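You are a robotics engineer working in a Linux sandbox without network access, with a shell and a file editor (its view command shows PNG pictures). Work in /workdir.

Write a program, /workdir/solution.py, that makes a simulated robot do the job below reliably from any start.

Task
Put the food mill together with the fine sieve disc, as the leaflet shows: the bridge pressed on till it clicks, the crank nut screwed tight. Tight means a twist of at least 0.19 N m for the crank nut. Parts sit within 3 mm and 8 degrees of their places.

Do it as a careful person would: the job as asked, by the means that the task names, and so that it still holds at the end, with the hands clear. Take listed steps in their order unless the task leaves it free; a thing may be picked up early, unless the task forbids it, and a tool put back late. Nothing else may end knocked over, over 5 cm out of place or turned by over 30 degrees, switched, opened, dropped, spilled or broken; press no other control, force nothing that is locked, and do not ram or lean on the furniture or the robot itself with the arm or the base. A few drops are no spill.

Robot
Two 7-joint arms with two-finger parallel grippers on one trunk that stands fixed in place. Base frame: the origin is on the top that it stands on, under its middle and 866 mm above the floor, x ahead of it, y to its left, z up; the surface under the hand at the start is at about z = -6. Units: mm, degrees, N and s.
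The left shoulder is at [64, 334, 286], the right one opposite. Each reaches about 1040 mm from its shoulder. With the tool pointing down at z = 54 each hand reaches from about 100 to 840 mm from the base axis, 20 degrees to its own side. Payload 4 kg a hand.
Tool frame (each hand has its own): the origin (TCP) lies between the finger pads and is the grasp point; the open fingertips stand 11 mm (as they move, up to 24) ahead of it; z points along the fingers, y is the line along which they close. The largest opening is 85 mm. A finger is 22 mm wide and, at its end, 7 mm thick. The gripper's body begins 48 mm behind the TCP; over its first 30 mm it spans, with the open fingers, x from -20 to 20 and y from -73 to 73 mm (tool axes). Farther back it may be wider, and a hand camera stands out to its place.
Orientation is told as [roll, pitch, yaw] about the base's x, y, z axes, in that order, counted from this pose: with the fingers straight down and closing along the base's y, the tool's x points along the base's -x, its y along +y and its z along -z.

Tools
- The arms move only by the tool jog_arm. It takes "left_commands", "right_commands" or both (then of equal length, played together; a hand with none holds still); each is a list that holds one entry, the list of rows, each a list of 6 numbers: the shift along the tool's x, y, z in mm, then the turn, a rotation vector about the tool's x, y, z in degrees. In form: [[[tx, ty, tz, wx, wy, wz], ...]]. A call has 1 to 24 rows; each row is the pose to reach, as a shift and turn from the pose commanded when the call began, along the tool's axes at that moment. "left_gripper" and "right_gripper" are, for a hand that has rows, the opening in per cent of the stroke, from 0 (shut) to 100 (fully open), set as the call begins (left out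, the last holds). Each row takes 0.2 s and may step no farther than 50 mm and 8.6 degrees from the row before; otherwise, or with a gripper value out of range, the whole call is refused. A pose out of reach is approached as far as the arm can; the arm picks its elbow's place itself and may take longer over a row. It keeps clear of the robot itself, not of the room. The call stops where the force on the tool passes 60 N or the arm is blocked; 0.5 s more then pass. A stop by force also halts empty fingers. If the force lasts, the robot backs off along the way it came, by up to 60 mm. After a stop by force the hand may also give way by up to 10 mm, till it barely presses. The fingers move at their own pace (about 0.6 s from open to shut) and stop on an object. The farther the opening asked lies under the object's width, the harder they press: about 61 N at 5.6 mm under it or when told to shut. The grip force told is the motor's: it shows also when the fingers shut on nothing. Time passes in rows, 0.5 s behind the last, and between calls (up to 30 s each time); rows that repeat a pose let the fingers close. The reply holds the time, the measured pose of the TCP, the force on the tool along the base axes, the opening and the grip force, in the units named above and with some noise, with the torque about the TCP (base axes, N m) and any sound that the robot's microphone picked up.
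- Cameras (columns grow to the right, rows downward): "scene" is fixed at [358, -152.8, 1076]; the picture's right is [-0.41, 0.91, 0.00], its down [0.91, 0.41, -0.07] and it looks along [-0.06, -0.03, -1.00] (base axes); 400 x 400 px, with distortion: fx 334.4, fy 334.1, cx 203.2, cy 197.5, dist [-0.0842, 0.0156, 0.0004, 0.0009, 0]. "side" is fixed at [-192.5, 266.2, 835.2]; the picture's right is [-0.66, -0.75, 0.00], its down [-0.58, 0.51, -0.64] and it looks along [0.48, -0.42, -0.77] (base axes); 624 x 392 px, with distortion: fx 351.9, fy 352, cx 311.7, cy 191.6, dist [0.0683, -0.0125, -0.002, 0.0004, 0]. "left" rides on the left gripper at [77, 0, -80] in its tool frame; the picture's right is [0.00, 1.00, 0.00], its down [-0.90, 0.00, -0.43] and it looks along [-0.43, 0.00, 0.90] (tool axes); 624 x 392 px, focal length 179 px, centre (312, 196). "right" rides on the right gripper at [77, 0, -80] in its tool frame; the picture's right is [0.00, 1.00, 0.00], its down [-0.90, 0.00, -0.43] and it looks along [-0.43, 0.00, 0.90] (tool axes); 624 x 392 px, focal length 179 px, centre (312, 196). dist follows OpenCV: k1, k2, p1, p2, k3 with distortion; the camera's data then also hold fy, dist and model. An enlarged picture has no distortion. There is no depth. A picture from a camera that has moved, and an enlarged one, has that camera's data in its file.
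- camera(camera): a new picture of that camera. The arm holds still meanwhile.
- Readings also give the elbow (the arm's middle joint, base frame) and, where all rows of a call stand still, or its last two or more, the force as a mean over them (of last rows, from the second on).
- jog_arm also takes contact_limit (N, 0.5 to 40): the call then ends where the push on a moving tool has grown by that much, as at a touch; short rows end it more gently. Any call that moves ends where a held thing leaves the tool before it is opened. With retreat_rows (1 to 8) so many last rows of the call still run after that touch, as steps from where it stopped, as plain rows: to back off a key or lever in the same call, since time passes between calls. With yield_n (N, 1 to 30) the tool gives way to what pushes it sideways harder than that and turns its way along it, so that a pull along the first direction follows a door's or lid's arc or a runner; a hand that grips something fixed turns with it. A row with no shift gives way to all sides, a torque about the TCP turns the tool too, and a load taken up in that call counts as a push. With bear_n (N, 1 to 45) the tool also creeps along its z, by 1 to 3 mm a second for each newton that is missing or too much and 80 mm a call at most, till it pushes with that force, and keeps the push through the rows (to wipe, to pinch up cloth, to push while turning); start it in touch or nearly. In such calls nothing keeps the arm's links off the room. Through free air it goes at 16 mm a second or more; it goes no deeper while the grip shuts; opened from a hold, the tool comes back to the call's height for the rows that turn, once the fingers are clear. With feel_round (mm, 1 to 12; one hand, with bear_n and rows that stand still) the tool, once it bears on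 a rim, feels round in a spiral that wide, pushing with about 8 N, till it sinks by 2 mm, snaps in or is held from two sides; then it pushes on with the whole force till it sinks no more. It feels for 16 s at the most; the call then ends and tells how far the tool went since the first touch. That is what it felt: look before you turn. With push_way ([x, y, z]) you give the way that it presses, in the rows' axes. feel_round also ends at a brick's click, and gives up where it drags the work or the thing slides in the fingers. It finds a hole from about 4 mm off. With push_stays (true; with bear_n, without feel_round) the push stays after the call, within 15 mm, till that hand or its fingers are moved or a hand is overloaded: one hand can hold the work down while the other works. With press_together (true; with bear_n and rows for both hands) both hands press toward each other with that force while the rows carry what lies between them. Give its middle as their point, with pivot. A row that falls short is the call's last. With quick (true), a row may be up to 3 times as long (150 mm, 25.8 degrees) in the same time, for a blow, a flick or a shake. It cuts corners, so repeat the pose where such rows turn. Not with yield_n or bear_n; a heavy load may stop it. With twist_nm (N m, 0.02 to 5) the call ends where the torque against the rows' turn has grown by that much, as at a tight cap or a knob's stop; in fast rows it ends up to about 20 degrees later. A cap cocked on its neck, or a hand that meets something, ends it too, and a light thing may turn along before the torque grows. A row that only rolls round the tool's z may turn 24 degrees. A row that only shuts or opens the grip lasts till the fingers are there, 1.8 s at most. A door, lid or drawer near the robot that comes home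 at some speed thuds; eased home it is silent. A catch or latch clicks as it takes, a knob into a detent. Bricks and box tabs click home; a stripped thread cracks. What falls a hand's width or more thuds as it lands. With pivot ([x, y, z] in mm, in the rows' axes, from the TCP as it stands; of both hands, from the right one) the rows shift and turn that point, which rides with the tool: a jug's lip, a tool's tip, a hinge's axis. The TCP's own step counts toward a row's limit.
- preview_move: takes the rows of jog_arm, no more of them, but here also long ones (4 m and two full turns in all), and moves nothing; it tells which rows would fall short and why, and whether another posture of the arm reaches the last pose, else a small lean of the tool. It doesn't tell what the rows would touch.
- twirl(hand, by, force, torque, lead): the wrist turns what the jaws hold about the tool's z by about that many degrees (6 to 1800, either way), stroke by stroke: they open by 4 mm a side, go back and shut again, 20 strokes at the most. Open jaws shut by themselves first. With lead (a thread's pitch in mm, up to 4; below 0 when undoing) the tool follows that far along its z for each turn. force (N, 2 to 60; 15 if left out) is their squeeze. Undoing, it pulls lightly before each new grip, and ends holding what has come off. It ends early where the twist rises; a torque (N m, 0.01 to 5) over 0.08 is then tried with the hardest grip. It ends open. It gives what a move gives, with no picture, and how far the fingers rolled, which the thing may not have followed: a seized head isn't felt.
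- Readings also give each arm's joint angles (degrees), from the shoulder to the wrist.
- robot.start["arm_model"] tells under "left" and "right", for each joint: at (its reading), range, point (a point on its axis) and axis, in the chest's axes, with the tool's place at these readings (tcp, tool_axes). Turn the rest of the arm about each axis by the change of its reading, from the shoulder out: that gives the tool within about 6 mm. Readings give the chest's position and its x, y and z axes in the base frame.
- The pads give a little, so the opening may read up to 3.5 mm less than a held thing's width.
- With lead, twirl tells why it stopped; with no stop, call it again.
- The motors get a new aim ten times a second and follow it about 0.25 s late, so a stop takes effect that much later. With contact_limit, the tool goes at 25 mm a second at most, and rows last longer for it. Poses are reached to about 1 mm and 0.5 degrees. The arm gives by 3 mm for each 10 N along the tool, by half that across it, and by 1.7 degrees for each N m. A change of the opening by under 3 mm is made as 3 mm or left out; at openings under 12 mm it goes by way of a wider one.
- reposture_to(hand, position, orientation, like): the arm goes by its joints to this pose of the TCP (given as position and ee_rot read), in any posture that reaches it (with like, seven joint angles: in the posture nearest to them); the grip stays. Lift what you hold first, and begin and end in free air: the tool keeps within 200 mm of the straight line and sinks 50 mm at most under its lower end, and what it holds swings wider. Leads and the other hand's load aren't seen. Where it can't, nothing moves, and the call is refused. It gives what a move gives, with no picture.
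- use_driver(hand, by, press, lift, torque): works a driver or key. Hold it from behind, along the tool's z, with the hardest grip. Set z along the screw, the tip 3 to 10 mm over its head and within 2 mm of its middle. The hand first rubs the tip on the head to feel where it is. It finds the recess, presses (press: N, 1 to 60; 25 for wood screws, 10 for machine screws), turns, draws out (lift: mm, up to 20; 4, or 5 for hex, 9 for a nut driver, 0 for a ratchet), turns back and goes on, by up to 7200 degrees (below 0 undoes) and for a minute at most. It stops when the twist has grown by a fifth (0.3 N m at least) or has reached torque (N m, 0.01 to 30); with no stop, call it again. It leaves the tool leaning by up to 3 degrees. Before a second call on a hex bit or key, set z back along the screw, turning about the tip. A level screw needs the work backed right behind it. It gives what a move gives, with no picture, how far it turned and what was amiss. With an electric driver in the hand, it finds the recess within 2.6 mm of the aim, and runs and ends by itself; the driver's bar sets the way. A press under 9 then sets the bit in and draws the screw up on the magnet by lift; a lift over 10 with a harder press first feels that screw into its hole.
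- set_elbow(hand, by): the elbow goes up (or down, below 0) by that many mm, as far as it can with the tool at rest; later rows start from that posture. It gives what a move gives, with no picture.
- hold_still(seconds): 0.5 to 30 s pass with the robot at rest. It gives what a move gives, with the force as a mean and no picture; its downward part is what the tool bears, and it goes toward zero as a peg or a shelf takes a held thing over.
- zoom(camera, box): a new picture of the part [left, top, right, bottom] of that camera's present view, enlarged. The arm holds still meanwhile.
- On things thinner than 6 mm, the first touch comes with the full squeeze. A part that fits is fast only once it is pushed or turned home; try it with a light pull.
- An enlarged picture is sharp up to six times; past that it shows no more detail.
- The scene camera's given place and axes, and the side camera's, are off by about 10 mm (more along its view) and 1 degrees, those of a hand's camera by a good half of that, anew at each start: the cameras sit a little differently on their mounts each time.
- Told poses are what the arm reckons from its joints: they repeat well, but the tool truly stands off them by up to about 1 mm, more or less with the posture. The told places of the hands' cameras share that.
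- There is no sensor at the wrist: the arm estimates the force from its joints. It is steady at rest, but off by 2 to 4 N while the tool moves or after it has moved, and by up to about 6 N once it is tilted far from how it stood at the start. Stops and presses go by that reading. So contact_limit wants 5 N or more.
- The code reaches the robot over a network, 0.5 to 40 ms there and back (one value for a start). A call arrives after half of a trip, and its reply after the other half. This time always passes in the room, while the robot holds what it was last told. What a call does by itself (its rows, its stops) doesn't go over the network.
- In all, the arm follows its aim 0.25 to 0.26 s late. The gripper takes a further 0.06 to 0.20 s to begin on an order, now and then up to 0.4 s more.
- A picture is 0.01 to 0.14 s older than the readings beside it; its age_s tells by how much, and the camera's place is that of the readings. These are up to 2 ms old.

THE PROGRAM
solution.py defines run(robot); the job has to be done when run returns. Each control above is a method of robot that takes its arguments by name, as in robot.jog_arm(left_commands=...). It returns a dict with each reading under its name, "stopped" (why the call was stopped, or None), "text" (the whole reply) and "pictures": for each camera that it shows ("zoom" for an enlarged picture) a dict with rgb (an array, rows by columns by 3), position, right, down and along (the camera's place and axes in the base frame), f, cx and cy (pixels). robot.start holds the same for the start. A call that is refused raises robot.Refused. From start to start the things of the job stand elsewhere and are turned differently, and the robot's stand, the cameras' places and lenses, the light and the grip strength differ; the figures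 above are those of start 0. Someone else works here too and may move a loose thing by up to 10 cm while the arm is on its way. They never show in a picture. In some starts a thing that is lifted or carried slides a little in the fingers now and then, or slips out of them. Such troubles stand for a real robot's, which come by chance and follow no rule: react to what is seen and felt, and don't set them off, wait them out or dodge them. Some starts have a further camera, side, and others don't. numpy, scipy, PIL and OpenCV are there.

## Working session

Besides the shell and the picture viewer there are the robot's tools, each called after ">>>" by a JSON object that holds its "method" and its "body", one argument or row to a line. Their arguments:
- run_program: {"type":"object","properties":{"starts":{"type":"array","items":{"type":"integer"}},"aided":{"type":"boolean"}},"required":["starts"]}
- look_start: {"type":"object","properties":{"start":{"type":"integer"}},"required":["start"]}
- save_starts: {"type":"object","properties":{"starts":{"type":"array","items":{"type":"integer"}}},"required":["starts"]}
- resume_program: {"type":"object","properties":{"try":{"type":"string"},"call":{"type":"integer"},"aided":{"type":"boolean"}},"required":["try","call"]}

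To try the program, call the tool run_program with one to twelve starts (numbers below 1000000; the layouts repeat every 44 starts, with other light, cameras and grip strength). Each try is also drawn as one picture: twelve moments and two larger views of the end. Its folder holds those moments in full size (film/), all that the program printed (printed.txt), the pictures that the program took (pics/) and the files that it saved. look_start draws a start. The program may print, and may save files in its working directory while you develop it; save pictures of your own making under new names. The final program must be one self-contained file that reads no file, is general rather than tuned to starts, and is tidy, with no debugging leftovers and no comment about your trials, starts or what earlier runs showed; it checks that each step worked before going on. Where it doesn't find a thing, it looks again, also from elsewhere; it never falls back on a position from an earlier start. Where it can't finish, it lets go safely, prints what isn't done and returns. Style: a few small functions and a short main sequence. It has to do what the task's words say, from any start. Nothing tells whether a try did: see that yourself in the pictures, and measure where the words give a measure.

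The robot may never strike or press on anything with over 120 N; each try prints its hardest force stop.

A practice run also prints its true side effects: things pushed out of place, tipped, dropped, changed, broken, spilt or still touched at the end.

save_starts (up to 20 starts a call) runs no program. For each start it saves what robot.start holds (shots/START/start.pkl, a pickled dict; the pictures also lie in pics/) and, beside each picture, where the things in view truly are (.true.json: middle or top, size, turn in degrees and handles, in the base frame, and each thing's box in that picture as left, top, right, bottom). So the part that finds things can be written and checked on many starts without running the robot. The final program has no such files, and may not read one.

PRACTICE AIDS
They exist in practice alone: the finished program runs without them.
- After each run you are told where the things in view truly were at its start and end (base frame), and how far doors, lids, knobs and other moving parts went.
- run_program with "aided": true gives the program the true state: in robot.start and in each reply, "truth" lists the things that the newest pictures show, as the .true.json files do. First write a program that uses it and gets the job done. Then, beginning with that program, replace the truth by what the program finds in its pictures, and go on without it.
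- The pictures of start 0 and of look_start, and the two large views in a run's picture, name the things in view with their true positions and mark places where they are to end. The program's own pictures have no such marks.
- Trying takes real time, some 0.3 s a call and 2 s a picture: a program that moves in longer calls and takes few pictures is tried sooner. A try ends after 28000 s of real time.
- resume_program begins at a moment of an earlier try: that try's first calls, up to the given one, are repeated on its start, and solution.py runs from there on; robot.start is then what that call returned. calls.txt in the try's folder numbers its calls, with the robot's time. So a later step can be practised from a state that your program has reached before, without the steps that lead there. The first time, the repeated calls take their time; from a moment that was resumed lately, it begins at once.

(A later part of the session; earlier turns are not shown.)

```bash
cd /workdir && sed -n 880,1332p solution.py
```

```text
    """Whether an open finger would come down on a board instead of beside it."""
    top, sides = scene.table + BOARD * scene.scale, np.outer((1, -1), (width / 2 + 4, width / 2 + 15))
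    tips = apply(tool, box(12, tuple(sides.flat), fingertip(width) - np.arange(0, 20, 3)))
    bare = np.any([view.sample(view.wood, tips * (1, 1, 0) + top * Z) for view in scene.views], axis=0)
    return (tips[~bare, 2] < top + 1).any()


def effort(arm, tools, limits):
    """How awkward each pose and the way down to it are; infinite if the tool leans too far."""
    steep, cost = lean_of(tools) < limits.most, np.full(len(tools), np.inf)
    cost[steep] = arm.posture(tools[steep])[1] + arm.posture(raised(tools[steep] @ pose(-70 * Z), CLEAR_HEIGHT))[1] / 2
    return cost + (lean_of(tools) / limits.ease) ** 2


def can_take(scene, name, T, hold, width):
    """Whether the open fingers fit round a part at a pose."""
    shape = scene.shapes[name]
    floor = apply(T, shape.corners)[:, 2].min().clip(scene.table, scene.table + BOARD)
    if floor < scene.table + BOARD / 2 and meets_board(scene, T @ hold, width):
        return False
    return all(has_room(T @ hold, width + more, floor, [(shape, T), *scene.mill()]) for more in (4, 14))


def plan(scene, name, goals, where, arms=None, start=None, hand=()):
    """The easiest arm and grip that take a part to one of the goals, from where it lies or from a start in the air."""
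    T, leans = (scene.at[name], TABLE) if start is None else (start, AIR)
    found, arms = grips(scene, name, T, leans.most, where.dislike), arms or scene.arms
    if not found:
        return None
    holds, widths, dislike = map(np.array, zip(*found))
    cost = np.array([dislike + effort(arm, T @ holds, leans) + [effort(arm, goal @ holds, where) for goal in goals]
                     for arm in arms])
    takes = lru_cache(None)(lambda k: can_take(scene, name, T, holds[k], widths[k]))
    for a, g, k in zip(*np.unravel_index(cost.argsort(None)[:np.isfinite(cost).sum()], cost.shape)):
        if takes(k) and has_room(goals[g] @ holds[k], widths[k] + 8, scene.table + BOARD / 2, [*scene.mill(), *hand]):
            return Plan(cost[a, g, k], arms[a], holds[k], widths[k], goals[g], where)


def ways_by_both_hands(scene, name):
    """Pairs of plans: one hand holds the part up with its top toward the other, which takes it to its seat."""
    for arm, yaw in product(scene.arms, YAWS[::6]):
        shown = MEETING @ turn(X, 90 * arm.outward) @ yaw
        second = plan(scene, name, seats(scene, name), SEAT, [arm.other], shown)
        first = second and plan(scene, name, shown[None], AIR, [arm], hand=[(hand_shape(second.width + 8), shown @ second.grip)])
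        if first:
            yield first, second


def ways(scene, name):
    """Plans that seat a part; failing that, ones that set it down upright, pass it on or turn its top toward an arm."""
    yield plan(scene, name, seats(scene, name), SEAT),
    spots = pose(free_spot(scene, name)) @ YAWS
    for tilt in (0, 20, 90, 100, 112, 135, 180):
        if tilt == 90 and name != 'nut':
            yield from sorted(ways_by_both_hands(scene, name), key=lambda way: way[0].cost + way[1].cost)
        rests = scene.shapes[name].rests([turn(X, way * tilt)[:3, 2] for way in (1, -1)])
        every, where = (3, TABLE) if tilt < 90 else (12, ANYHOW)
        yield plan(scene, name, np.vstack([spots[::every] @ rest for rest in rests]), where),


def choose(scene, name):
    for way in filter(all, ways(scene, name)):
        return way
    scene.blocked = []
    if norm((scene.at[name] - scene.at['pan'])[:2, 3]) < 180:
        draw_pan_aside(scene)
    raise Trouble('no hand can take it as it lies')


def check_load(arm):
    """Sees how the held part sits in the fingers now."""
    (shape, held), = arm.load
    view = arm.photo(apply(arm.tool @ held, shape.corners), 8)
    T, score = track([view], shape, view.tool @ held, [4] * 6)
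    if score < 0.4:
        raise Trouble('it does not sit right in the fingers')
    arm.load = [(shape, inv(view.tool) @ T)]


def lift(arm, idle):
    """Lifts the load in short steps; where that takes more than its weight, it is stuck and is twisted free."""
    start, held = arm.tool, arm.load[0][1]
    for height in (7, 14, 21, 30):
        for twist in [(0,)] + 4 * [(35, -35, 0)]:
            for degrees in twist:
                arm.move(pose(height * Z) @ start @ held @ turn(Z, degrees) @ inv(held), step=4)
            if idle - arm.force[2] < 5.5:
                break
        else:
            arm.move(start, step=4, contact_limit=15)
            let_go(arm)
            raise Trouble('it is stuck')


def grasp(scene, name, plan):
    """Shuts the fingers on a part where it is seen; gives the downward force that the empty hand reads."""
    arm, target = plan.arm, scene.at[name] @ plan.grip
    scene.blocked.append(target)
    arm.grip(plan.width + 14)
    arm.travel(target @ pose(-70 * Z))
    if not scene.still_there(arm, name) or norm((scene.at[name] @ plan.grip - target)[:3, 3]) > 6:
        raise Trouble('it has been moved')
    target, idle = target @ pose((inv(target) @ scene.at[name] @ plan.grip)[1, 3] * Y), arm.force[2]
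    arm.shut_on(target, plan.width)
    arm.load, scene.blocked = [(scene.shapes[name], inv(plan.grip))], []
    arm.clicks = arm.other.clicks = 0
    return idle


def draw_out(scene, arm):
    """Draws a load on the table sideways, the shortest way, till nothing of the mill is over it or the hand."""
    (load, held), = arm.load
    points = apply(arm.tool, np.r_[apply(held, load.corners[::3]), hand_shape(arm.gap).corners])
    clear = (far * way for far in range(0, 120, 10) for way in YAWS[:, :3, 0]
             if not any(shape.hides(apply(inv(T), points + far * way), 1e4 * Z).any() for shape, T in scene.mill()))
    start, shift = arm.tool, next(clear, 0 * X)
    if shift.any() and points[:, 2].min() < scene.table + BOARD + 8:
        for aside in (0.1 * shift, shift + 10 * unit(shift)):
            arm.move(pose(aside + (BOARD + 4) * Z) @ start, step=5, contact_limit=8)


def pick(scene, name, plan):
    arm, idle = plan.arm, grasp(scene, name, plan)
    draw_out(scene, arm)
    lift(arm, idle)
    with suppress(Trouble):
        check_load(arm)
    if norm((inv(arm.load[0][1]) - plan.grip)[:3, 3]) > 6:
        arm.move(scene.at[name] @ plan.grip, step=5, contact_limit=6)
        let_go(arm)
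        raise Trouble('it slides in the fingers')


def hand_over(scene, name, first, second):
    giver = first.arm
    giver.travel(carrying(giver, first.goal, 0))
    check_load(giver)
    scene.at[name], giver.stays = giver.tool @ giver.load[0][1], True
    grasp(scene, name, second)
    let_go(giver)


def let_go(arm):
    arm.load, arm.stays = [], False
    arm.grip(min(arm.gap + 9, OPEN))
    arm.move(arm.tool @ pose(-60 * Z), step=10)


def carrying(arm, goal, height):
    """The tool's pose that holds the load at a height over its goal."""
    return pose(height * Z) @ goal @ inv(arm.load[0][1])


def set_down(scene, name, arm, goal):
    arm.travel(carrying(arm, goal, 40))
    arm.move(carrying(arm, goal, -15), step=3, contact_limit=6)
    scene.at[name] = arm.tool @ arm.load[0][1]
    let_go(arm)


def lower(arm, goal, entry):
    """Lowers the load into its seat, feeling for the way in if it lands on an edge; tells how high it stays."""
    for height in sorted({entry + 3, min(entry + 3, 14)}, reverse=True):
        for _ in range(3):
            if arm.is_at(carrying(arm, goal, height), 0.6) or arm.move(carrying(arm, goal, height), 3, contact_limit=6):
                break
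    arm.move(carrying(arm, goal, -5), step=1.5, contact_limit=6)
    for allowed in (1.5, 3.2, 3.2):
        high = (arm.tool - carrying(arm, goal, 0))[2, 3]
        if high < allowed:
            break
        arm.jog(np.zeros((4, 6)), bear_n=8, feel_round=3, push_way=(-arm.tool[2, :3]).tolist())
    return high


def hover(scene, arm, hold):
    """Goes high over a pose that is given in the pan's frame, and follows the pan if it has been moved."""
    arm.travel(raised(scene.at['pan'] @ hold, CLEAR_HEIGHT))
    if not scene.still_there(arm, 'pan'):
        scene.find_pan()
        arm.travel(raised(scene.at['pan'] @ hold, CLEAR_HEIGHT))


def insert(scene, name, plan):
    arm, seat, entry = plan.arm, inv(scene.at['pan']) @ plan.goal, PARTS[name].entry * scene.scale
    hover(scene, arm, carrying(arm, seat, 0))
    for _ in range(4):
        check_load(arm)
        arm.move(carrying(arm, scene.at['pan'] @ seat, entry + 12), step=10, contact_limit=10)
        check_load(arm)
        scene.still_there(arm, 'pan')
        scene.at[name], idle = scene.at['pan'] @ seat, arm.force[2]
        if -4.5 < lower(arm, scene.at[name], entry) < 3.2:
            return let_go(arm)
        lift(arm, idle)
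    raise Trouble('it does not go into its seat')


def slide_pan(scene, way):
    """Slides the pan over the table by its handle."""
    arm, start = way.arm, scene.at['pan']
    grasp(scene, 'pan', way)
    arm.load = []
    arm.move(way.goal @ way.grip, step=5, contact_limit=20)
    scene.record('pan', pose((arm.tool - start @ way.grip)[:3, 3] * (1, 1, 0)) @ start)
    let_go(arm)
    scene.find_pan()
    scene.focus = start[:3, 3]


def draw_pan_aside(scene):
    """Bares what may have rolled under the pan; the handle's end stays clear of the trunk."""
    home = scene.at['pan']
    way = plan(scene, 'pan', home @ pose(-min(140, norm(home[:2, 3]) - 240) * Y)[None], TABLE)
    if way and not scene.way_home:
        slide_pan(scene, way)
        scene.way_home = way._replace(goal=home)


def survey_mill(scene, name):
    """Looks at the mill from two sides and notes where its parts are, up to the one named; gives those not found."""
    views, missing = scene.look(apply(scene.at['pan'], lathe((95, 0), (50, -72))), 2), []
    here, there = (track([view], scene.shapes['pan'], scene.at['pan'], SLIDING, scene.mill('pan'))[0] for view in views)
    for view, share in zip(views, (-0.5, 0.5)):  # the arm's own error differs between the two postures
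        view.tool = pose(share * (here - there)[:3, 3]) @ view.tool
    for part in dict.fromkeys(['pan', {'bridge': 'paddle', 'nut': 'crank'}.get(name, name), name]):
        shape, spread = scene.shapes[part], leeway(part, 4, 1.5, 1 if part == 'disc' else 8)
        others = scene.mill(part) + [(scene.shapes[name], scene.at[name])]
        T, score = track(views, shape, scene.at[part], spread, others)
        if score < 0.68 and part in ('paddle', 'crank'):
            T, score = best_of(fit(views, shape, scene.at[part] @ yaw, spread, others) for yaw in YAWS)
        if score > 0.5:
            scene.record(part, T)
        else:
            missing.append(PARTS[part].title)
    if 'pan' in missing:
        scene.find_pan()
    return missing


def review(scene, name):
    for title in survey_mill(scene, name):
        raise Trouble(f'the {title} is not where it should be')


def clear_hands(scene):
    """Sets down what a hand still holds, opens the fingers and lifts the hands off the work."""
    for arm in sorted(scene.arms, key=lambda a: len(a.load)):
        arm.stays = False
        if arm.load:
            name, = (name for name, shape in scene.shapes.items() if shape is arm.load[0][0])
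            goals = pose(free_spot(scene, name)) @ YAWS @ scene.shapes[name].rests([-arm.load[0][1][2, :3]])[0]
            set_down(scene, name, arm, goals[arm.posture(carrying(arm, goals, 20))[1].argmin()])
        elif arm.tool[2, 3] < LOOK_HEIGHT - 10:
            scene.focus = arm.tool[:3, 3]
            let_go(arm)
        arm.rise()


# ---------------------------------------------------------------- the steps of the job

SNUG, TIGHT = 0.08, 0.35  # N m; tight has a margin for rubbing over the 0.19 that is asked
THREAD_PITCH = 1.0
STROKE = 135  # the wrist rolls this far to either side


def bring(scene, name):
    """Finds a part and takes it to its seat, or else to where it lies better; tells whether it is in the mill now."""
    handled = name in scene.at
    scene.find(name)
    if handled:
        survey_mill(scene, scene.fitted[-1])
    scene.focus = scene.at[name][:3, 3]
    if is_seated(scene, name):
        return True
    plans = choose(scene, name)
    pick(scene, name, plans[0])
    if len(plans) > 1:
        hand_over(scene, name, *plans)
    if plans[-1].where != SEAT:
        set_down(scene, name, plans[0].arm, plans[0].goal)
        return False
    insert(scene, name, plans[-1])
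    return True


def put_on(scene, name):
    try:
        if not any(bring(scene, name) for _ in range(4)):
            raise Trouble('it cannot be turned the right way up')
    except Lost:
        draw_pan_aside(scene)
        raise
    review(scene, name)
    if not is_seated(scene, name):
        raise Trouble('it does not sit right')
    scene.fitted.append(name)


def press_bridge(scene):
    """Presses on both red pads, harder each time, till the bridge clicks."""
    if any(arm.clicks for arm in scene.arms):
        return
    holds = YAWS[6::12] @ pose((fingertip(OPEN) + 3) * Z) @ DOWN
    arm, hold = min(product(scene.arms, holds),
                    key=lambda way: way[0].posture(scene.at['pan'] @ way[1][None])[1][0] + way[0].is_at(way[0].berth))
    arm.grip(OPEN)
    hover(scene, arm, hold)
    arm.move(scene.at['pan'] @ pose(20 * Z) @ hold, step=5, contact_limit=8)
    if not arm.move(scene.at['pan'] @ hold, step=2, contact_limit=6):
        raise Trouble('the fingers did not meet the bridge')
    for force in (15, 25, 35, 45):
        arm.jog(np.zeros((10, 6)), bear_n=force, yield_n=2)
        if arm.clicks:
            break
    else:
        arm.jog([(0, 0, 5, 0, 0, 0)] * 5)
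    let_go(arm)
    if not arm.clicks:
        raise Trouble('the bridge did not click')


def return_pan(scene):
    if scene.way_home:
        scene.find_pan()
        slide_pan(scene, scene.way_home)


def cage_knob(scene):
    """Sets the left fingers loosely round the crank's knob, from the side; gives the force that they read idle."""
    arm, width, hold = scene.left, 22 * scene.scale, at_knob(scene, heading(scene.at['crank']))
    arm.grip(width + 20)
    arm.travel(hold @ pose(-50 * Z))
    arm.shut_on(hold, width)
    arm.grip(arm.gap + 3.5)
    arm.stays = True
    return np.array(scene.robot.hold_still(seconds=1)['left_mean force'])


def twist_on_knob(scene, idle):
    """The twist on the nut in N m, from the force with which the knob leans on the left fingers."""
    lever = 0.064 * scene.scale * scene.at['crank'][:3, 0]
    return np.cross(scene.right.reply['left_contact_force'] - idle, lever)[2]


def over_nut(scene, wrist):
    """The right hand's pose round the nut, its fingertips clear of the crank, with the wrist at that roll."""
    place = np.r_[scene.at['nut'][:2, 3], scene.at['pan'][2, 3] + 21 * scene.scale + 4.5 + fingertip(26)]
    x, y, _ = place - scene.right.shoulder
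    return upright(place, np.degrees(np.arctan2(y, x)) + wrist + 180) @ DOWN


def grip_nut(scene, wrist):
    arm, width = scene.right, 27 * scene.scale
    arm.grip(width + 12)
    if norm((arm.tool - over_nut(scene, wrist))[:3, 3]) > 10:
        arm.travel(pose(50 * Z) @ over_nut(scene, wrist))
        if not scene.still_there(arm, 'nut'):
            raise Trouble('the nut is not where it was')
    else:
        arm.sweep(over_nut(scene, wrist))
    arm.shut_on(over_nut(scene, wrist), width)


def roll(arm, degrees):
    """Rolls the hand clockwise, following the thread."""
    angles = np.linspace(0, degrees, int(abs(degrees) / 8) + 2)[1:]
    arm.jog([(0, 0, THREAD_PITCH * a / 360, 0, 0, a) for a in angles])


def stroke(scene, idle):
    """Turns the nut with a fresh grip, in small steps once it is snug; tells after how many degrees it was tight."""
    arm, turned = scene.right, 0
    wrist = arm.polar(arm.tool)[6]
    wrist = wrist if scene.past_snug and abs(wrist) < STROKE - 30 else STROKE
    grip_nut(scene, wrist)
    while turned < wrist + STROKE:
        step = 6 if scene.past_snug else 30
        roll(arm, step)
        turned, twist = turned + step, twist_on_knob(scene, idle)
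        if twist > SNUG:
            scene.past_snug += step
        elif turned > 60:
            scene.past_snug = max(scene.past_snug - step, 0)
        if twist > TIGHT:
            roll(arm, -8)
            return turned
    return np.inf


def point_crank(scene, degrees, within):
    """Turns the crank to a heading by the nut, which takes it along."""
    for _ in range(4):
        miss = heading(turn(Z, -degrees) @ scene.at['crank'])
        if abs(miss) < within:
            return
        grip_nut(scene, miss / 2)
        roll(scene.right, miss)
        let_go(scene.right)
        for name in ('paddle', 'crank'):
            scene.at[name] = scene.at[name] @ turn(Z, -miss)
        review(scene, 'nut')
    raise Trouble('the crank does not follow')


def tighten_nut(scene):
    """Holds the crank and turns the nut well past snug, till two fresh grips in a row find it tight at once."""
    review(scene, 'nut')
    point_crank(scene, crank_heading(scene), 12)
    idle, strokes = cage_knob(scene), [np.inf]
    while sum(strokes[-2:]) > 42 or scene.past_snug < 180:
        if len(strokes) > 30:
            raise Trouble('the nut does not get tight')
        strokes.append(stroke(scene, idle))
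    let_go(scene.right)
    let_go(scene.left)
    scene.left.park()
    scene.at['nut'] = pose((*scene.at['nut'][:2, 3], scene.at['pan'][2, 3] + 21 * scene.scale))
    scene.at['crank'] = upright(scene.at['crank'][:3, 3], heading(scene.at['crank']))
    review(scene, 'nut')


STEPS = [('find the pan', get_bearings),
         ('put in the fine sieve disc', partial(put_on, name='disc')),
         ('put in the paddle', partial(put_on, name='paddle')),
         ('put on the bridge', partial(put_on, name='bridge')),
         ('press the bridge till it clicks', press_bridge),
         ('put on the crank', partial(put_on, name='crank')),
         ('put on the crank nut', partial(put_on, name='nut')),
         ('have the pan in its place', return_pan),
         ('screw the crank nut tight', tighten_nut),
         ('turn the crank away from the handle', lambda scene: point_crank(scene, heading(scene.at['pan']) + 93, 4))]


def attempt(scene, title, step, patience=16):
    """Tries a step, with free hands each time, till it works; tells whether it did."""
    while patience > 0:
        try:
            clear_hands(scene)
            step(scene)
            return True
        except (Trouble, scene.robot.Refused) as trouble:
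            print(f'{title}: {trouble}')
            patience -= 5 if isinstance(trouble, Lost) else 1
    return False


def run(robot):
    scene, to_do = Scene(robot), list(STEPS)
    while to_do and attempt(scene, *to_do[0]):
        del to_do[0]
    attempt(scene, 'take the hands away', lambda scene: [arm.park() for arm in scene.arms])
    print('Not done: ' + '; '.join(title for title, _ in to_do) if to_do else 'The food mill is put together.')
```

```bash
cd /workdir && mkdir -p tmp/bak11 && cp dev/[a-g]_*.py solution.py tmp/bak11/ && md5sum solution.py
```

```text
29067c6bd24a417509e0fff6c592f2fb  solution.py
```

>>> {"method": "run_program", "body": {
  "starts": [293,294,295,296,300,305,306,307]
}}

```text
start 293: the program ran to its end; ended at 1117 s after 549 calls; force stops 0; side effects: none; picture: runs/052_start293/film.png
truly, at the start (base frame, mm): food mill pan middle [333.0, -62.0, 47.0], turned -86.0 degrees; fine sieve disc middle [159.0, 185.0, 18.0], turned 147.0 degrees; mill paddle middle [293.0, -259.0, 55.0], turned -69.0 degrees; mill crank middle [337.0, -378.0, 36.0], turned -89.0 degrees; mill bridge middle [428.0, -317.0, 20.0], turned -89.0 degrees; crank nut middle [215.0, -350.0, 13.0], turned 8.0 degrees; nutcracker lever middle [674.0, 117.0, 216.0], turned to -0.0 degrees (shut 0.0, open 62.0); hazelnut cup middle [298.0, -527.0, 31.0], turned -119.0 degrees; food mill leaflet middle [610.0, -178.0, 126.0], turned -92.0 degrees; muesli bowl middle [499.0, -648.0, 23.0], turned 91.0 degrees; food mill right board middle [340.0, -319.0, 15.0], turned -89.0 degrees; oat cup middle [302.0, -687.0, 31.0], turned -119.0 degrees; nutcracker middle [641.0, 116.0, 33.0], turned -89.0 degrees; citrus press lever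 middle [671.0, 367.0, 328.0], turned to -0.0 degrees (shut 0.0, open 65.0); oat flaker crank middle [735.0, -672.0, 91.0], turned to 0.0 degrees (shut 0.0, open 360.0)
truly, at the end (base frame, mm): food mill pan middle [327.0, -60.0, 47.0], turned -86.0 degrees; fine sieve disc middle [370.0, -57.0, 35.0], turned -29.0 degrees; mill paddle middle [382.0, -57.0, 71.0], turned -90.0 degrees; mill crank middle [401.0, -53.0, 119.0], turned 6.0 degrees; mill bridge middle [370.0, -57.0, 93.0], turned 94.0 degrees; crank nut middle [371.0, -57.0, 116.0], turned 169.0 degrees; hazelnut cup middle [298.0, -527.0, 31.0], turned -119.0 degrees; oat cup middle [302.0, -687.0, 31.0], turned -119.0 degrees; raclette pan middle [271.0, 618.0, 5.0], turned 1.0 degrees; raclette pan middle [369.0, 620.0, 5.0], turned 1.0 degrees; juice glass middle [262.0, 416.0, 34.0], turned 91.0 degrees; raclette grill power button middle [393.0, 758.0, 21.0], slid to -0.0 (shut 0.0, open 3.0); muesli bowl middle [499.0, -648.0, 23.0], turned 91.0 degrees; raclette pan middle [467.0, 623.0, 5.0], turned 1.0 degrees; citrus press lever middle [671.0, 367.0, 328.0], turned to -0.0 degrees (shut 0.0, open 65.0); spinner lid middle [664.0, 657.0, 153.0], turned to -0.0 degrees (shut 0.0, open 100.0)
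truly, parts that move: nutcracker lever turns from 0 (shut) to 62 (open) degrees: -0 at the start, -0 to -0 on the way, -0 at the end; citrus press lever turns from 0 (shut) to 65 (open) degrees: -0 at the start, -0 to -0 on the way, -0 at the end; oat flaker crank turns from 0 (shut) to 360 (open) degrees: 0 at the start, 0 to 0 on the way, 0 at the end; raclette grill power button slides from 0 (shut) to 3 (open) mm: -0 at the start, -0 to -0 on the way, -0 at the end; spinner lid turns from 0 (shut) to 100 (open) degrees: -0 at the start, -0 to -0 on the way, -0 at the end
The food mill is put together.

start 294: the program ran to its end; ended at 1097 s after 543 calls; force stops 0; side effects: none; picture: runs/052_start294/film.png
truly, at the start (base frame, mm): food mill pan middle [329.0, 141.0, 52.0], turned -82.0 degrees; fine sieve disc middle [228.0, 366.0, 25.0], turned 89.0 degrees; mill paddle middle [320.0, -73.0, 58.0], turned -63.0 degrees; mill crank middle [373.0, -198.0, 39.0], turned -83.0 degrees; mill bridge middle [452.0, -124.0, 23.0], turned -83.0 degrees; crank nut middle [251.0, -146.0, 16.0], turned -142.0 degrees; nutcracker lever middle [664.0, 330.0, 220.0], turned to -0.0 degrees (shut 0.0, open 62.0); food mill leaflet middle [618.0, 26.0, 130.0], turned -85.0 degrees; food mill right board middle [370.0, -133.0, 17.0], turned -83.0 degrees; hazelnut cup middle [346.0, -344.0, 35.0], turned -113.0 degrees; nutcracker middle [631.0, 326.0, 37.0], turned -83.0 degrees; food mill left board middle [295.0, 397.0, 3.0], turned -84.0 degrees; coarse sieve disc middle [347.0, 458.0, 25.0], turned -84.0 degrees
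truly, at the end (base frame, mm): food mill pan middle [327.0, 139.0, 52.0], turned -82.0 degrees; fine sieve disc middle [370.0, 145.0, 40.0], turned -55.0 degrees; mill paddle middle [382.0, 146.0, 76.0], turned -86.0 degrees; mill crank middle [403.0, 151.0, 126.0], turned 10.0 degrees; mill bridge middle [371.0, 145.0, 99.0], turned -82.0 degrees; crank nut middle [372.0, 146.0, 123.0], turned 37.0 degrees; citrus press lever middle [636.0, 579.0, 321.0], turned to -0.0 degrees (shut 0.0, open 65.0); juice glass middle [226.0, 592.0, 41.0], turned 97.0 degrees; oat cup middle [364.0, -503.0, 35.0], turned -113.0 degrees; coarse sieve disc middle [347.0, 458.0, 25.0], turned -84.0 degrees; food mill left board middle [295.0, 397.0, 3.0], turned -84.0 degrees; hazelnut cup middle [346.0, -344.0, 35.0], turned -113.0 degrees; raclette pan middle [315.0, 805.0, 8.0], turned 7.0 degrees; muesli bowl middle [557.0, -447.0, 25.0], turned 97.0 degrees; raclette pan middle [217.0, 793.0, 8.0], turned 7.0 degrees; citrus press middle [598.0, 574.0, 92.0], turned -83.0 degrees
truly, parts that move: nutcracker lever turns from 0 (shut) to 62 (open) degrees: -0 at the start, -0 to -0 on the way, -0 at the end; citrus press lever turns from 0 (shut) to 65 (open) degrees: -0 at the start, -0 to -0 on the way, -0 at the end
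The food mill is put together.

start 295: the program ran to its end; ended at 1319 s after 616 calls; force stops 0; side effects: none; picture: runs/052_start295/film.png
truly, at the start (base frame, mm): food mill pan middle [356.0, 140.0, 47.0], turned -98.0 degrees; fine sieve disc middle [244.0, 352.0, 21.0], turned -5.0 degrees; mill paddle middle [290.0, -61.0, 54.0], turned -74.0 degrees; mill crank middle [320.0, -193.0, 35.0], turned -94.0 degrees; mill bridge middle [412.0, -136.0, 20.0], turned -94.0 degrees; crank nut middle [141.0, -134.0, 1.0], turned 157.0 degrees; nutcracker lever middle [697.0, 272.0, 196.0], turned to -0.0 degrees (shut 0.0, open 62.0); citrus press lever middle [726.0, 521.0, 338.0], turned to -0.0 degrees (shut 0.0, open 65.0); food mill leaflet middle [594.0, -20.0, 127.0], turned -94.0 degrees; coarse sieve disc middle [414.0, 453.0, 21.0], turned -93.0 degrees; food mill left board middle [349.0, 403.0, 1.0], turned -93.0 degrees; food mill right board middle [329.0, -130.0, 15.0], turned -94.0 degrees; nutcracker middle [667.0, 275.0, 31.0], turned -94.0 degrees; hazelnut cup middle [267.0, -333.0, 32.0], turned -124.0 degrees
truly, at the end (base frame, mm): food mill pan middle [353.0, 142.0, 47.0], turned -97.0 degrees; fine sieve disc middle [395.0, 137.0, 36.0], turned -158.0 degrees; mill paddle middle [406.0, 135.0, 71.0], turned -100.0 degrees; mill crank middle [426.0, 135.0, 118.0], turned -4.0 degrees; mill bridge middle [395.0, 137.0, 93.0], turned -97.0 degrees; crank nut middle [396.0, 137.0, 116.0], turned -74.0 degrees; juice glass middle [321.0, 610.0, 36.0], turned 86.0 degrees; oat cup middle [256.0, -493.0, 32.0], turned -124.0 degrees; muesli bowl middle [456.0, -472.0, 23.0], turned 86.0 degrees; coarse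 sieve disc middle [414.0, 453.0, 21.0], turned -93.0 degrees; citrus press lever middle [726.0, 521.0, 338.0], turned to -0.0 degrees (shut 0.0, open 65.0); food mill left board middle [349.0, 403.0, 1.0], turned -93.0 degrees; hazelnut cup middle [267.0, -333.0, 32.0], turned -124.0 degrees; raclette pan middle [348.0, 809.0, 6.0], turned -4.0 degrees
truly, parts that move: nutcracker lever turns from 0 (shut) to 62 (open) degrees: -0 at the start, -0 to -0 on the way, -0 at the end; citrus press lever turns from 0 (shut) to 65 (open) degrees: -0 at the start, -0 to -0 on the way, -0 at the end; oat flaker crank turns from 0 (shut) to 360 (open) degrees: 0 at the start, 0 to 0 on the way, 0 at the end
put on the crank: it has been moved
put on the crank nut: it slipped out of the fingers
The food mill is put together.

start 296: the program ran to its end; ended at 1321 s after 615 calls; force stops 0; side effects: none; picture: runs/052_start296/film.png
truly, at the start (base frame, mm): food mill pan middle [316.0, 138.0, 50.0], turned -96.0 degrees; fine sieve disc middle [188.0, 326.0, 22.0], turned 86.0 degrees; mill paddle middle [332.0, -26.0, 48.0], turned -122.0 degrees; mill crank middle [325.0, -200.0, 35.0], turned -91.0 degrees; mill bridge middle [410.0, -138.0, 19.0], turned -91.0 degrees; crank nut middle [156.0, -199.0, 2.0], turned -159.0 degrees; nutcracker lever middle [681.0, 284.0, 209.0], turned to -0.0 degrees (shut 0.0, open 62.0); food mill leaflet middle [604.0, -18.0, 127.0], turned -94.0 degrees; food mill right board middle [330.0, -136.0, 14.0], turned -91.0 degrees; nutcracker middle [649.0, 285.0, 33.0], turned -91.0 degrees; food mill left board middle [331.0, 402.0, 1.0], turned -91.0 degrees; coarse sieve disc middle [396.0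, 453.0, 22.0], turned -91.0 degrees; hazelnut cup middle [279.0, -342.0, 32.0], turned -121.0 degrees
truly, at the end (base frame, mm): food mill pan middle [313.0, 140.0, 50.0], turned -96.0 degrees; fine sieve disc middle [358.0, 136.0, 38.0], turned -5.0 degrees; mill paddle middle [370.0, 134.0, 75.0], turned -99.0 degrees; mill crank middle [390.0, 135.0, 125.0], turned -2.0 degrees; mill bridge middle [358.0, 136.0, 98.0], turned 84.0 degrees; crank nut middle [359.0, 136.0, 122.0], turned -16.0 degrees; juice glass middle [284.0, 602.0, 40.0], turned 89.0 degrees; oat cup middle [276.0, -502.0, 32.0], turned -121.0 degrees; coarse sieve disc middle [396.0, 453.0, 22.0], turned -91.0 degrees; muesli bowl middle [474.0, -472.0, 25.0], turned 89.0 degrees; food mill left board middle [331.0, 402.0, 1.0], turned -91.0 degrees; hazelnut cup middle [279.0, -342.0, 32.0], turned -121.0 degrees; raclette pan middle [302.0, 803.0, 6.0], turned -1.0 degrees; raclette pan middle [400.0, 801.0, 6.0], turned -1.0 degrees
truly, parts that move: nutcracker lever turns from 0 (shut) to 62 (open) degrees: -0 at the start, -0 to -0 on the way, -0 at the end; oat flaker crank turns from 0 (shut) to 360 (open) degrees: 0 at the start, 0 to 0 on the way, 0 at the end
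The food mill is put together.

start 300: the program ran to its end; ended at 1073 s after 528 calls; force stops 0; side effects: none; picture: runs/052_start300/film.png
truly, at the start (base frame, mm): food mill pan middle [373.0, -47.0, 49.0], turned -75.0 degrees; fine sieve disc middle [179.0, 108.0, 23.0], turned 73.0 degrees; mill paddle middle [363.0, -249.0, 57.0], turned -56.0 degrees; mill crank middle [434.0, -365.0, 37.0], turned -76.0 degrees; mill bridge middle [508.0, -281.0, 21.0], turned -76.0 degrees; crank nut middle [275.0, -430.0, 1.0], turned -125.0 degrees; nutcracker lever middle [654.0, 195.0, 212.0], turned to -0.0 degrees (shut 0.0, open 62.0); food mill leaflet middle [636.0, -103.0, 127.0], turned -76.0 degrees; food mill right board middle [423.0, -302.0, 16.0], turned -76.0 degrees; nutcracker middle [622.0, 187.0, 33.0], turned -76.0 degrees; citrus press lever middle [597.0, 439.0, 322.0], turned to -0.0 degrees (shut 0.0, open 65.0); hazelnut cup middle [426.0, -514.0, 32.0], turned -106.0 degrees
truly, at the end (base frame, mm): food mill pan middle [373.0, -46.0, 49.0], turned -73.0 degrees; fine sieve disc middle [414.0, -33.0, 37.0], turned 85.0 degrees; mill paddle middle [426.0, -30.0, 73.0], turned -75.0 degrees; mill crank middle [446.0, -21.0, 122.0], turned 20.0 degrees; mill bridge middle [415.0, -33.0, 96.0], turned 108.0 degrees; crank nut middle [417.0, -32.0, 120.0], turned 26.0 degrees; citrus press lever middle [597.0, 439.0, 322.0], turned to -0.0 degrees (shut 0.0, open 65.0); hazelnut cup middle [426.0, -514.0, 32.0], turned -106.0 degrees; raclette pan middle [344.0, 645.0, 6.0], turned 14.0 degrees; oat cup middle [465.0, -669.0, 32.0], turned -106.0 degrees; spinner basket middle [531.0, 721.0, 77.0],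 turned to -0.0 degrees (shut 0.0, open 360.0); juice glass middle [188.0, 399.0, 40.0], turned 104.0 degrees; salad spinner crank middle [572.0, 556.0, 25.0], turned to -0.0 degrees (shut 0.0, open 360.0); salad spinner middle [537.0, 722.0, 70.0], turned -76.0 degrees; citrus press middle [559.0, 429.0, 91.0], turned -76.0 degrees
truly, parts that move: nutcracker lever turns from 0 (shut) to 62 (open) degrees: -0 at the start, -0 to -0 on the way, -0 at the end; citrus press lever turns from 0 (shut) to 65 (open) degrees: -0 at the start, -0 to -0 on the way, -0 at the end; spinner basket turns from 0 (shut) to 360 (open) degrees: -0 at the start, -0 to -0 on the way, -0 at the end; salad spinner crank turns from 0 (shut) to 360 (open) degrees: -0 at the start, -0 to -0 on the way, -0 at the end; spinner lid turns from 0 (shut) to 100 (open) degrees: -0 at the start, -0 to -0 on the way, -0 at the end
The food mill is put together.

start 305: the program ran to its end; ended at 3999 s after 1154 calls; force stops 0; side effects: none; picture: runs/052_start305/film.png
truly, at the start (base frame, mm): food mill pan middle [339.0, 82.0, 45.0], turned -83.0 degrees; fine sieve disc middle [205.0, 337.0, 17.0], turned -107.0 degrees; mill paddle middle [365.0, -56.0, 42.0], turned -133.0 degrees; mill crank middle [372.0, -247.0, 32.0], turned -83.0 degrees; mill bridge middle [456.0, -178.0, 17.0], turned -83.0 degrees; crank nut middle [288.0, -303.0, 9.0], turned 33.0 degrees; nutcracker lever middle [657.0, 276.0, 195.0], turned to -0.0 degrees (shut 0.0, open 62.0); food mill leaflet middle [625.0, -21.0, 123.0], turned -84.0 degrees; food mill right board middle [370.0, -189.0, 11.0], turned -83.0 degrees; nutcracker middle [626.0, 272.0, 27.0], turned -83.0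 degrees; hazelnut cup middle [347.0, -400.0, 28.0], turned -113.0 degrees; food mill left board middle [288.0, 354.0, -4.0], turned -78.0 degrees; citrus press lever middle [634.0, 525.0, 322.0], turned to -0.0 degrees (shut 0.0, open 65.0); coarse sieve disc middle [336.0, 416.0, 17.0], turned -78.0 degrees
truly, at the end (base frame, mm): food mill pan middle [202.0, 66.0, 45.0], turned -83.0 degrees; fine sieve disc middle [247.0, 71.0, 33.0], turned 156.0 degrees; mill paddle middle [365.0, -56.0, 42.0], turned -133.0 degrees; mill crank middle [372.0, -247.0, 32.0], turned -83.0 degrees; mill bridge middle [456.0, -178.0, 17.0], turned -83.0 degrees; crank nut middle [288.0, -303.0, 9.0], turned 33.0 degrees; citrus press lever middle [634.0, 525.0, 322.0], turned to -0.0 degrees (shut 0.0, open 65.0); oat cup middle [366.0, -559.0, 28.0], turned -113.0 degrees; juice glass middle [222.0, 536.0, 30.0], turned 97.0 degrees; hazelnut cup middle [347.0, -400.0, 28.0], turned -113.0 degrees; coarse sieve disc middle [336.0, 416.0, 17.0], turned -78.0 degrees; raclette pan middle [309.0, 749.0, 1.0], turned 7.0 degrees; raclette pan middle [212.0, 737.0, 1.0], turned 7.0 degrees; spinner lid middle [600.0, 813.0, 150.0], turned to -0.0 degrees (shut 0.0, open 100.0); raclette pan middle [406.0, 761.0, 1.0], turned 7.0 degrees; muesli bowl middle [559.0, -501.0, 21.0], turned 97.0 degrees
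truly, parts that move: nutcracker lever turns from 0 (shut) to 62 (open) degrees: -0 at the start, -0 to -0 on the way, -0 at the end; citrus press lever turns from 0 (shut) to 65 (open) degrees: -0 at the start, -0 to -0 on the way, -0 at the end; spinner lid turns from 0 (shut) to 100 (open) degrees: -0 at the start, -0 to -0 on the way, -0 at the end; salad spinner crank turns from 0 (shut) to 360 (open) degrees: -0 at the start, -0 to -0 on the way, -0 at the end
put in the paddle: the paddle is nowhere to be seen
put in the paddle: the paddle is nowhere to be seen
put in the paddle: the paddle is nowhere to be seen
put in the paddle: the paddle is nowhere to be seen
Not done: put in the paddle; put on the bridge; press the bridge till it clicks; put on the crank; put on the crank nut; have the pan in its place; screw the crank nut tight; turn the crank away from the handle

start 306: the program ran to its end; ended at 1614 s after 665 calls; force stops 0; side effects: none; picture: runs/052_start306/film.png
truly, at the start (base frame, mm): food mill pan middle [332.0, -79.0, 51.0], turned -67.0 degrees; fine sieve disc middle [202.0, 115.0, 24.0], turned 171.0 degrees; mill paddle middle [419.0, -271.0, 50.0], turned 111.0 degrees; mill crank middle [435.0, -398.0, 38.0], turned -77.0 degrees; mill bridge middle [513.0, -320.0, 22.0], turned -77.0 degrees; crank nut middle [330.0, -362.0, 15.0], turned 112.0 degrees; nutcracker lever middle [662.0, 155.0, 218.0], turned to -0.0 degrees (shut 0.0, open 62.0); food mill leaflet middle [662.0, -148.0, 129.0], turned -81.0 degrees; hazelnut cup middle [428.0, -553.0, 34.0], turned -107.0 degrees; food mill right board middle [427.0, -341.0, 17.0], turned -77.0 degrees; nutcracker middle [630.0, 147.0, 36.0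], turned -77.0 degrees; oat cup middle [466.0, -708.0, 34.0], turned -107.0 degrees; muesli bowl middle [650.0, -629.0, 27.0], turned 103.0 degrees; citrus press lever middle [611.0, 400.0, 346.0], turned to -0.0 degrees (shut 0.0, open 65.0)
truly, at the end (base frame, mm): food mill pan middle [331.0, -81.0, 51.0], turned -59.0 degrees; fine sieve disc middle [368.0, -58.0, 39.0], turned 169.0 degrees; mill paddle middle [379.0, -52.0, 76.0], turned -62.0 degrees; mill crank middle [396.0, -39.0, 125.0], turned 34.0 degrees; mill bridge middle [369.0, -57.0, 98.0], turned -59.0 degrees; crank nut middle [370.0, -57.0, 122.0], turned 111.0 degrees; spinner lid middle [540.0, 681.0, 156.0], turned to -0.0 degrees (shut 0.0, open 100.0); citrus press lever middle [611.0, 400.0, 346.0], turned to -0.0 degrees (shut 0.0, open 65.0); hazelnut cup middle [428.0, -553.0, 34.0], turned -107.0 degrees; raclette pan middle [354.0, 607.0, 8.0], turned 13.0 degrees; raclette pan middle [258.0, 584.0, 8.0], turned 13.0 degrees; spinner basket middle [542.0, 681.0, 79.0], turned to -0.0 degrees (shut 0.0, open 360.0); oat cup middle [466.0, -708.0, 34.0], turned -107.0 degrees; raclette pan middle [163.0, 561.0, 8.0], turned 13.0 degrees; juice glass middle [197.0, 362.0, 38.0], turned 103.0 degrees; salad spinner middle [547.0, 683.0, 72.0], turned -77.0 degrees
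truly, parts that move: nutcracker lever turns from 0 (shut) to 62 (open) degrees: -0 at the start, -0 to -0 on the way, -0 at the end; citrus press lever turns from 0 (shut) to 65 (open) degrees: -0 at the start, -0 to -0 on the way, -0 at the end; spinner lid turns from 0 (shut) to 100 (open) degrees: -0 at the start, -0 to -0 on the way, -0 at the end; spinner basket turns from 0 (shut) to 360 (open) degrees: -0 at the start, -0 to -0 on the way, -0 at the end; salad spinner crank turns from 0 (shut) to 360 (open) degrees: -0 at the start, -0 to -0 on the way, -0 at the end
The food mill is put together.

start 307: the program ran to its end; ended at 1228 s after 596 calls; force stops 0; side effects: none; picture: runs/052_start307/film.png
truly, at the start (base frame, mm): food mill pan middle [294.0, 150.0, 54.0], turned -98.0 degrees; fine sieve disc middle [216.0, 409.0, 25.0], turned -11.0 degrees; mill paddle middle [293.0, -38.0, 53.0], turned -94.0 degrees; mill crank middle [263.0, -176.0, 40.0], turned -96.0 degrees; mill bridge middle [356.0, -126.0, 24.0], turned -96.0 degrees; crank nut middle [189.0, -123.0, 17.0], turned -117.0 degrees; nutcracker lever middle [683.0, 265.0, 193.0], turned to -0.0 degrees (shut 0.0, open 62.0); food mill leaflet middle [573.0, -63.0, 131.0], turned -91.0 degrees; food mill left board middle [360.0, 418.0, 4.0], turned -96.0 degrees; nutcracker middle [653.0, 268.0, 33.0], turned -96.0 degrees; food mill right board middle [274.0, -117.0, 19.0], turned -96.0 degrees; coarse sieve disc middle [424.0, 468.0, 26.0], turned -96.0 degrees; nut mill crank middle [684.0, -148.0, 95.0], turned to 0.0 degrees (shut 0.0, open 360.0); citrus press lever middle [722.0, 512.0, 340.0], turned to -0.0 degrees (shut 0.0, open 65.0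); hazelnut cup middle [229.0, -323.0, 36.0], turned -126.0 degrees
truly, at the end (base frame, mm): food mill pan middle [293.0, 149.0, 54.0], turned -99.0 degrees; fine sieve disc middle [337.0, 142.0, 42.0], turned 57.0 degrees; mill paddle middle [349.0, 139.0, 79.0], turned -102.0 degrees; mill crank middle [371.0, 139.0, 129.0], turned -6.0 degrees; mill bridge middle [338.0, 142.0, 102.0], turned 81.0 degrees; crank nut middle [339.0, 142.0, 126.0], turned 150.0 degrees; juice glass middle [322.0, 617.0, 38.0], turned 84.0 degrees; oat cup middle [211.0, -482.0, 36.0], turned -126.0 degrees; muesli bowl middle [412.0, -470.0, 27.0], turned 84.0 degrees; coarse sieve disc middle [424.0, 468.0, 26.0], turned -96.0 degrees; food mill left board middle [360.0, 418.0, 4.0], turned -96.0 degrees; citrus press lever middle [722.0, 512.0, 340.0], turned to -0.0 degrees (shut 0.0, open 65.0); oat flaker crank middle [642.0, -525.0, 95.0], turned to 0.0 degrees (shut 0.0, open 360.0); hazelnut cup middle [229.0, -323.0, 36.0], turned -126.0 degrees; raclette pan middle [358.0, 815.0, 9.0], turned -6.0 degrees
truly, parts that move: nutcracker lever turns from 0 (shut) to 62 (open) degrees: -0 at the start, -0 to -0 on the way, -0 at the end; nut mill crank turns from 0 (shut) to 360 (open) degrees: 0 at the start, 0 to 0 on the way, 0 at the end; citrus press lever turns from 0 (shut) to 65 (open) degrees: -0 at the start, -0 to -0 on the way, -0 at the end; oat flaker crank turns from 0 (shut) to 360 (open) degrees: 0 at the start, 0 to 0 on the way, 0 at the end
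put in the fine sieve disc: it slipped out of the fingers
put in the fine sieve disc: it slipped out of the fingers
The food mill is put together.
```

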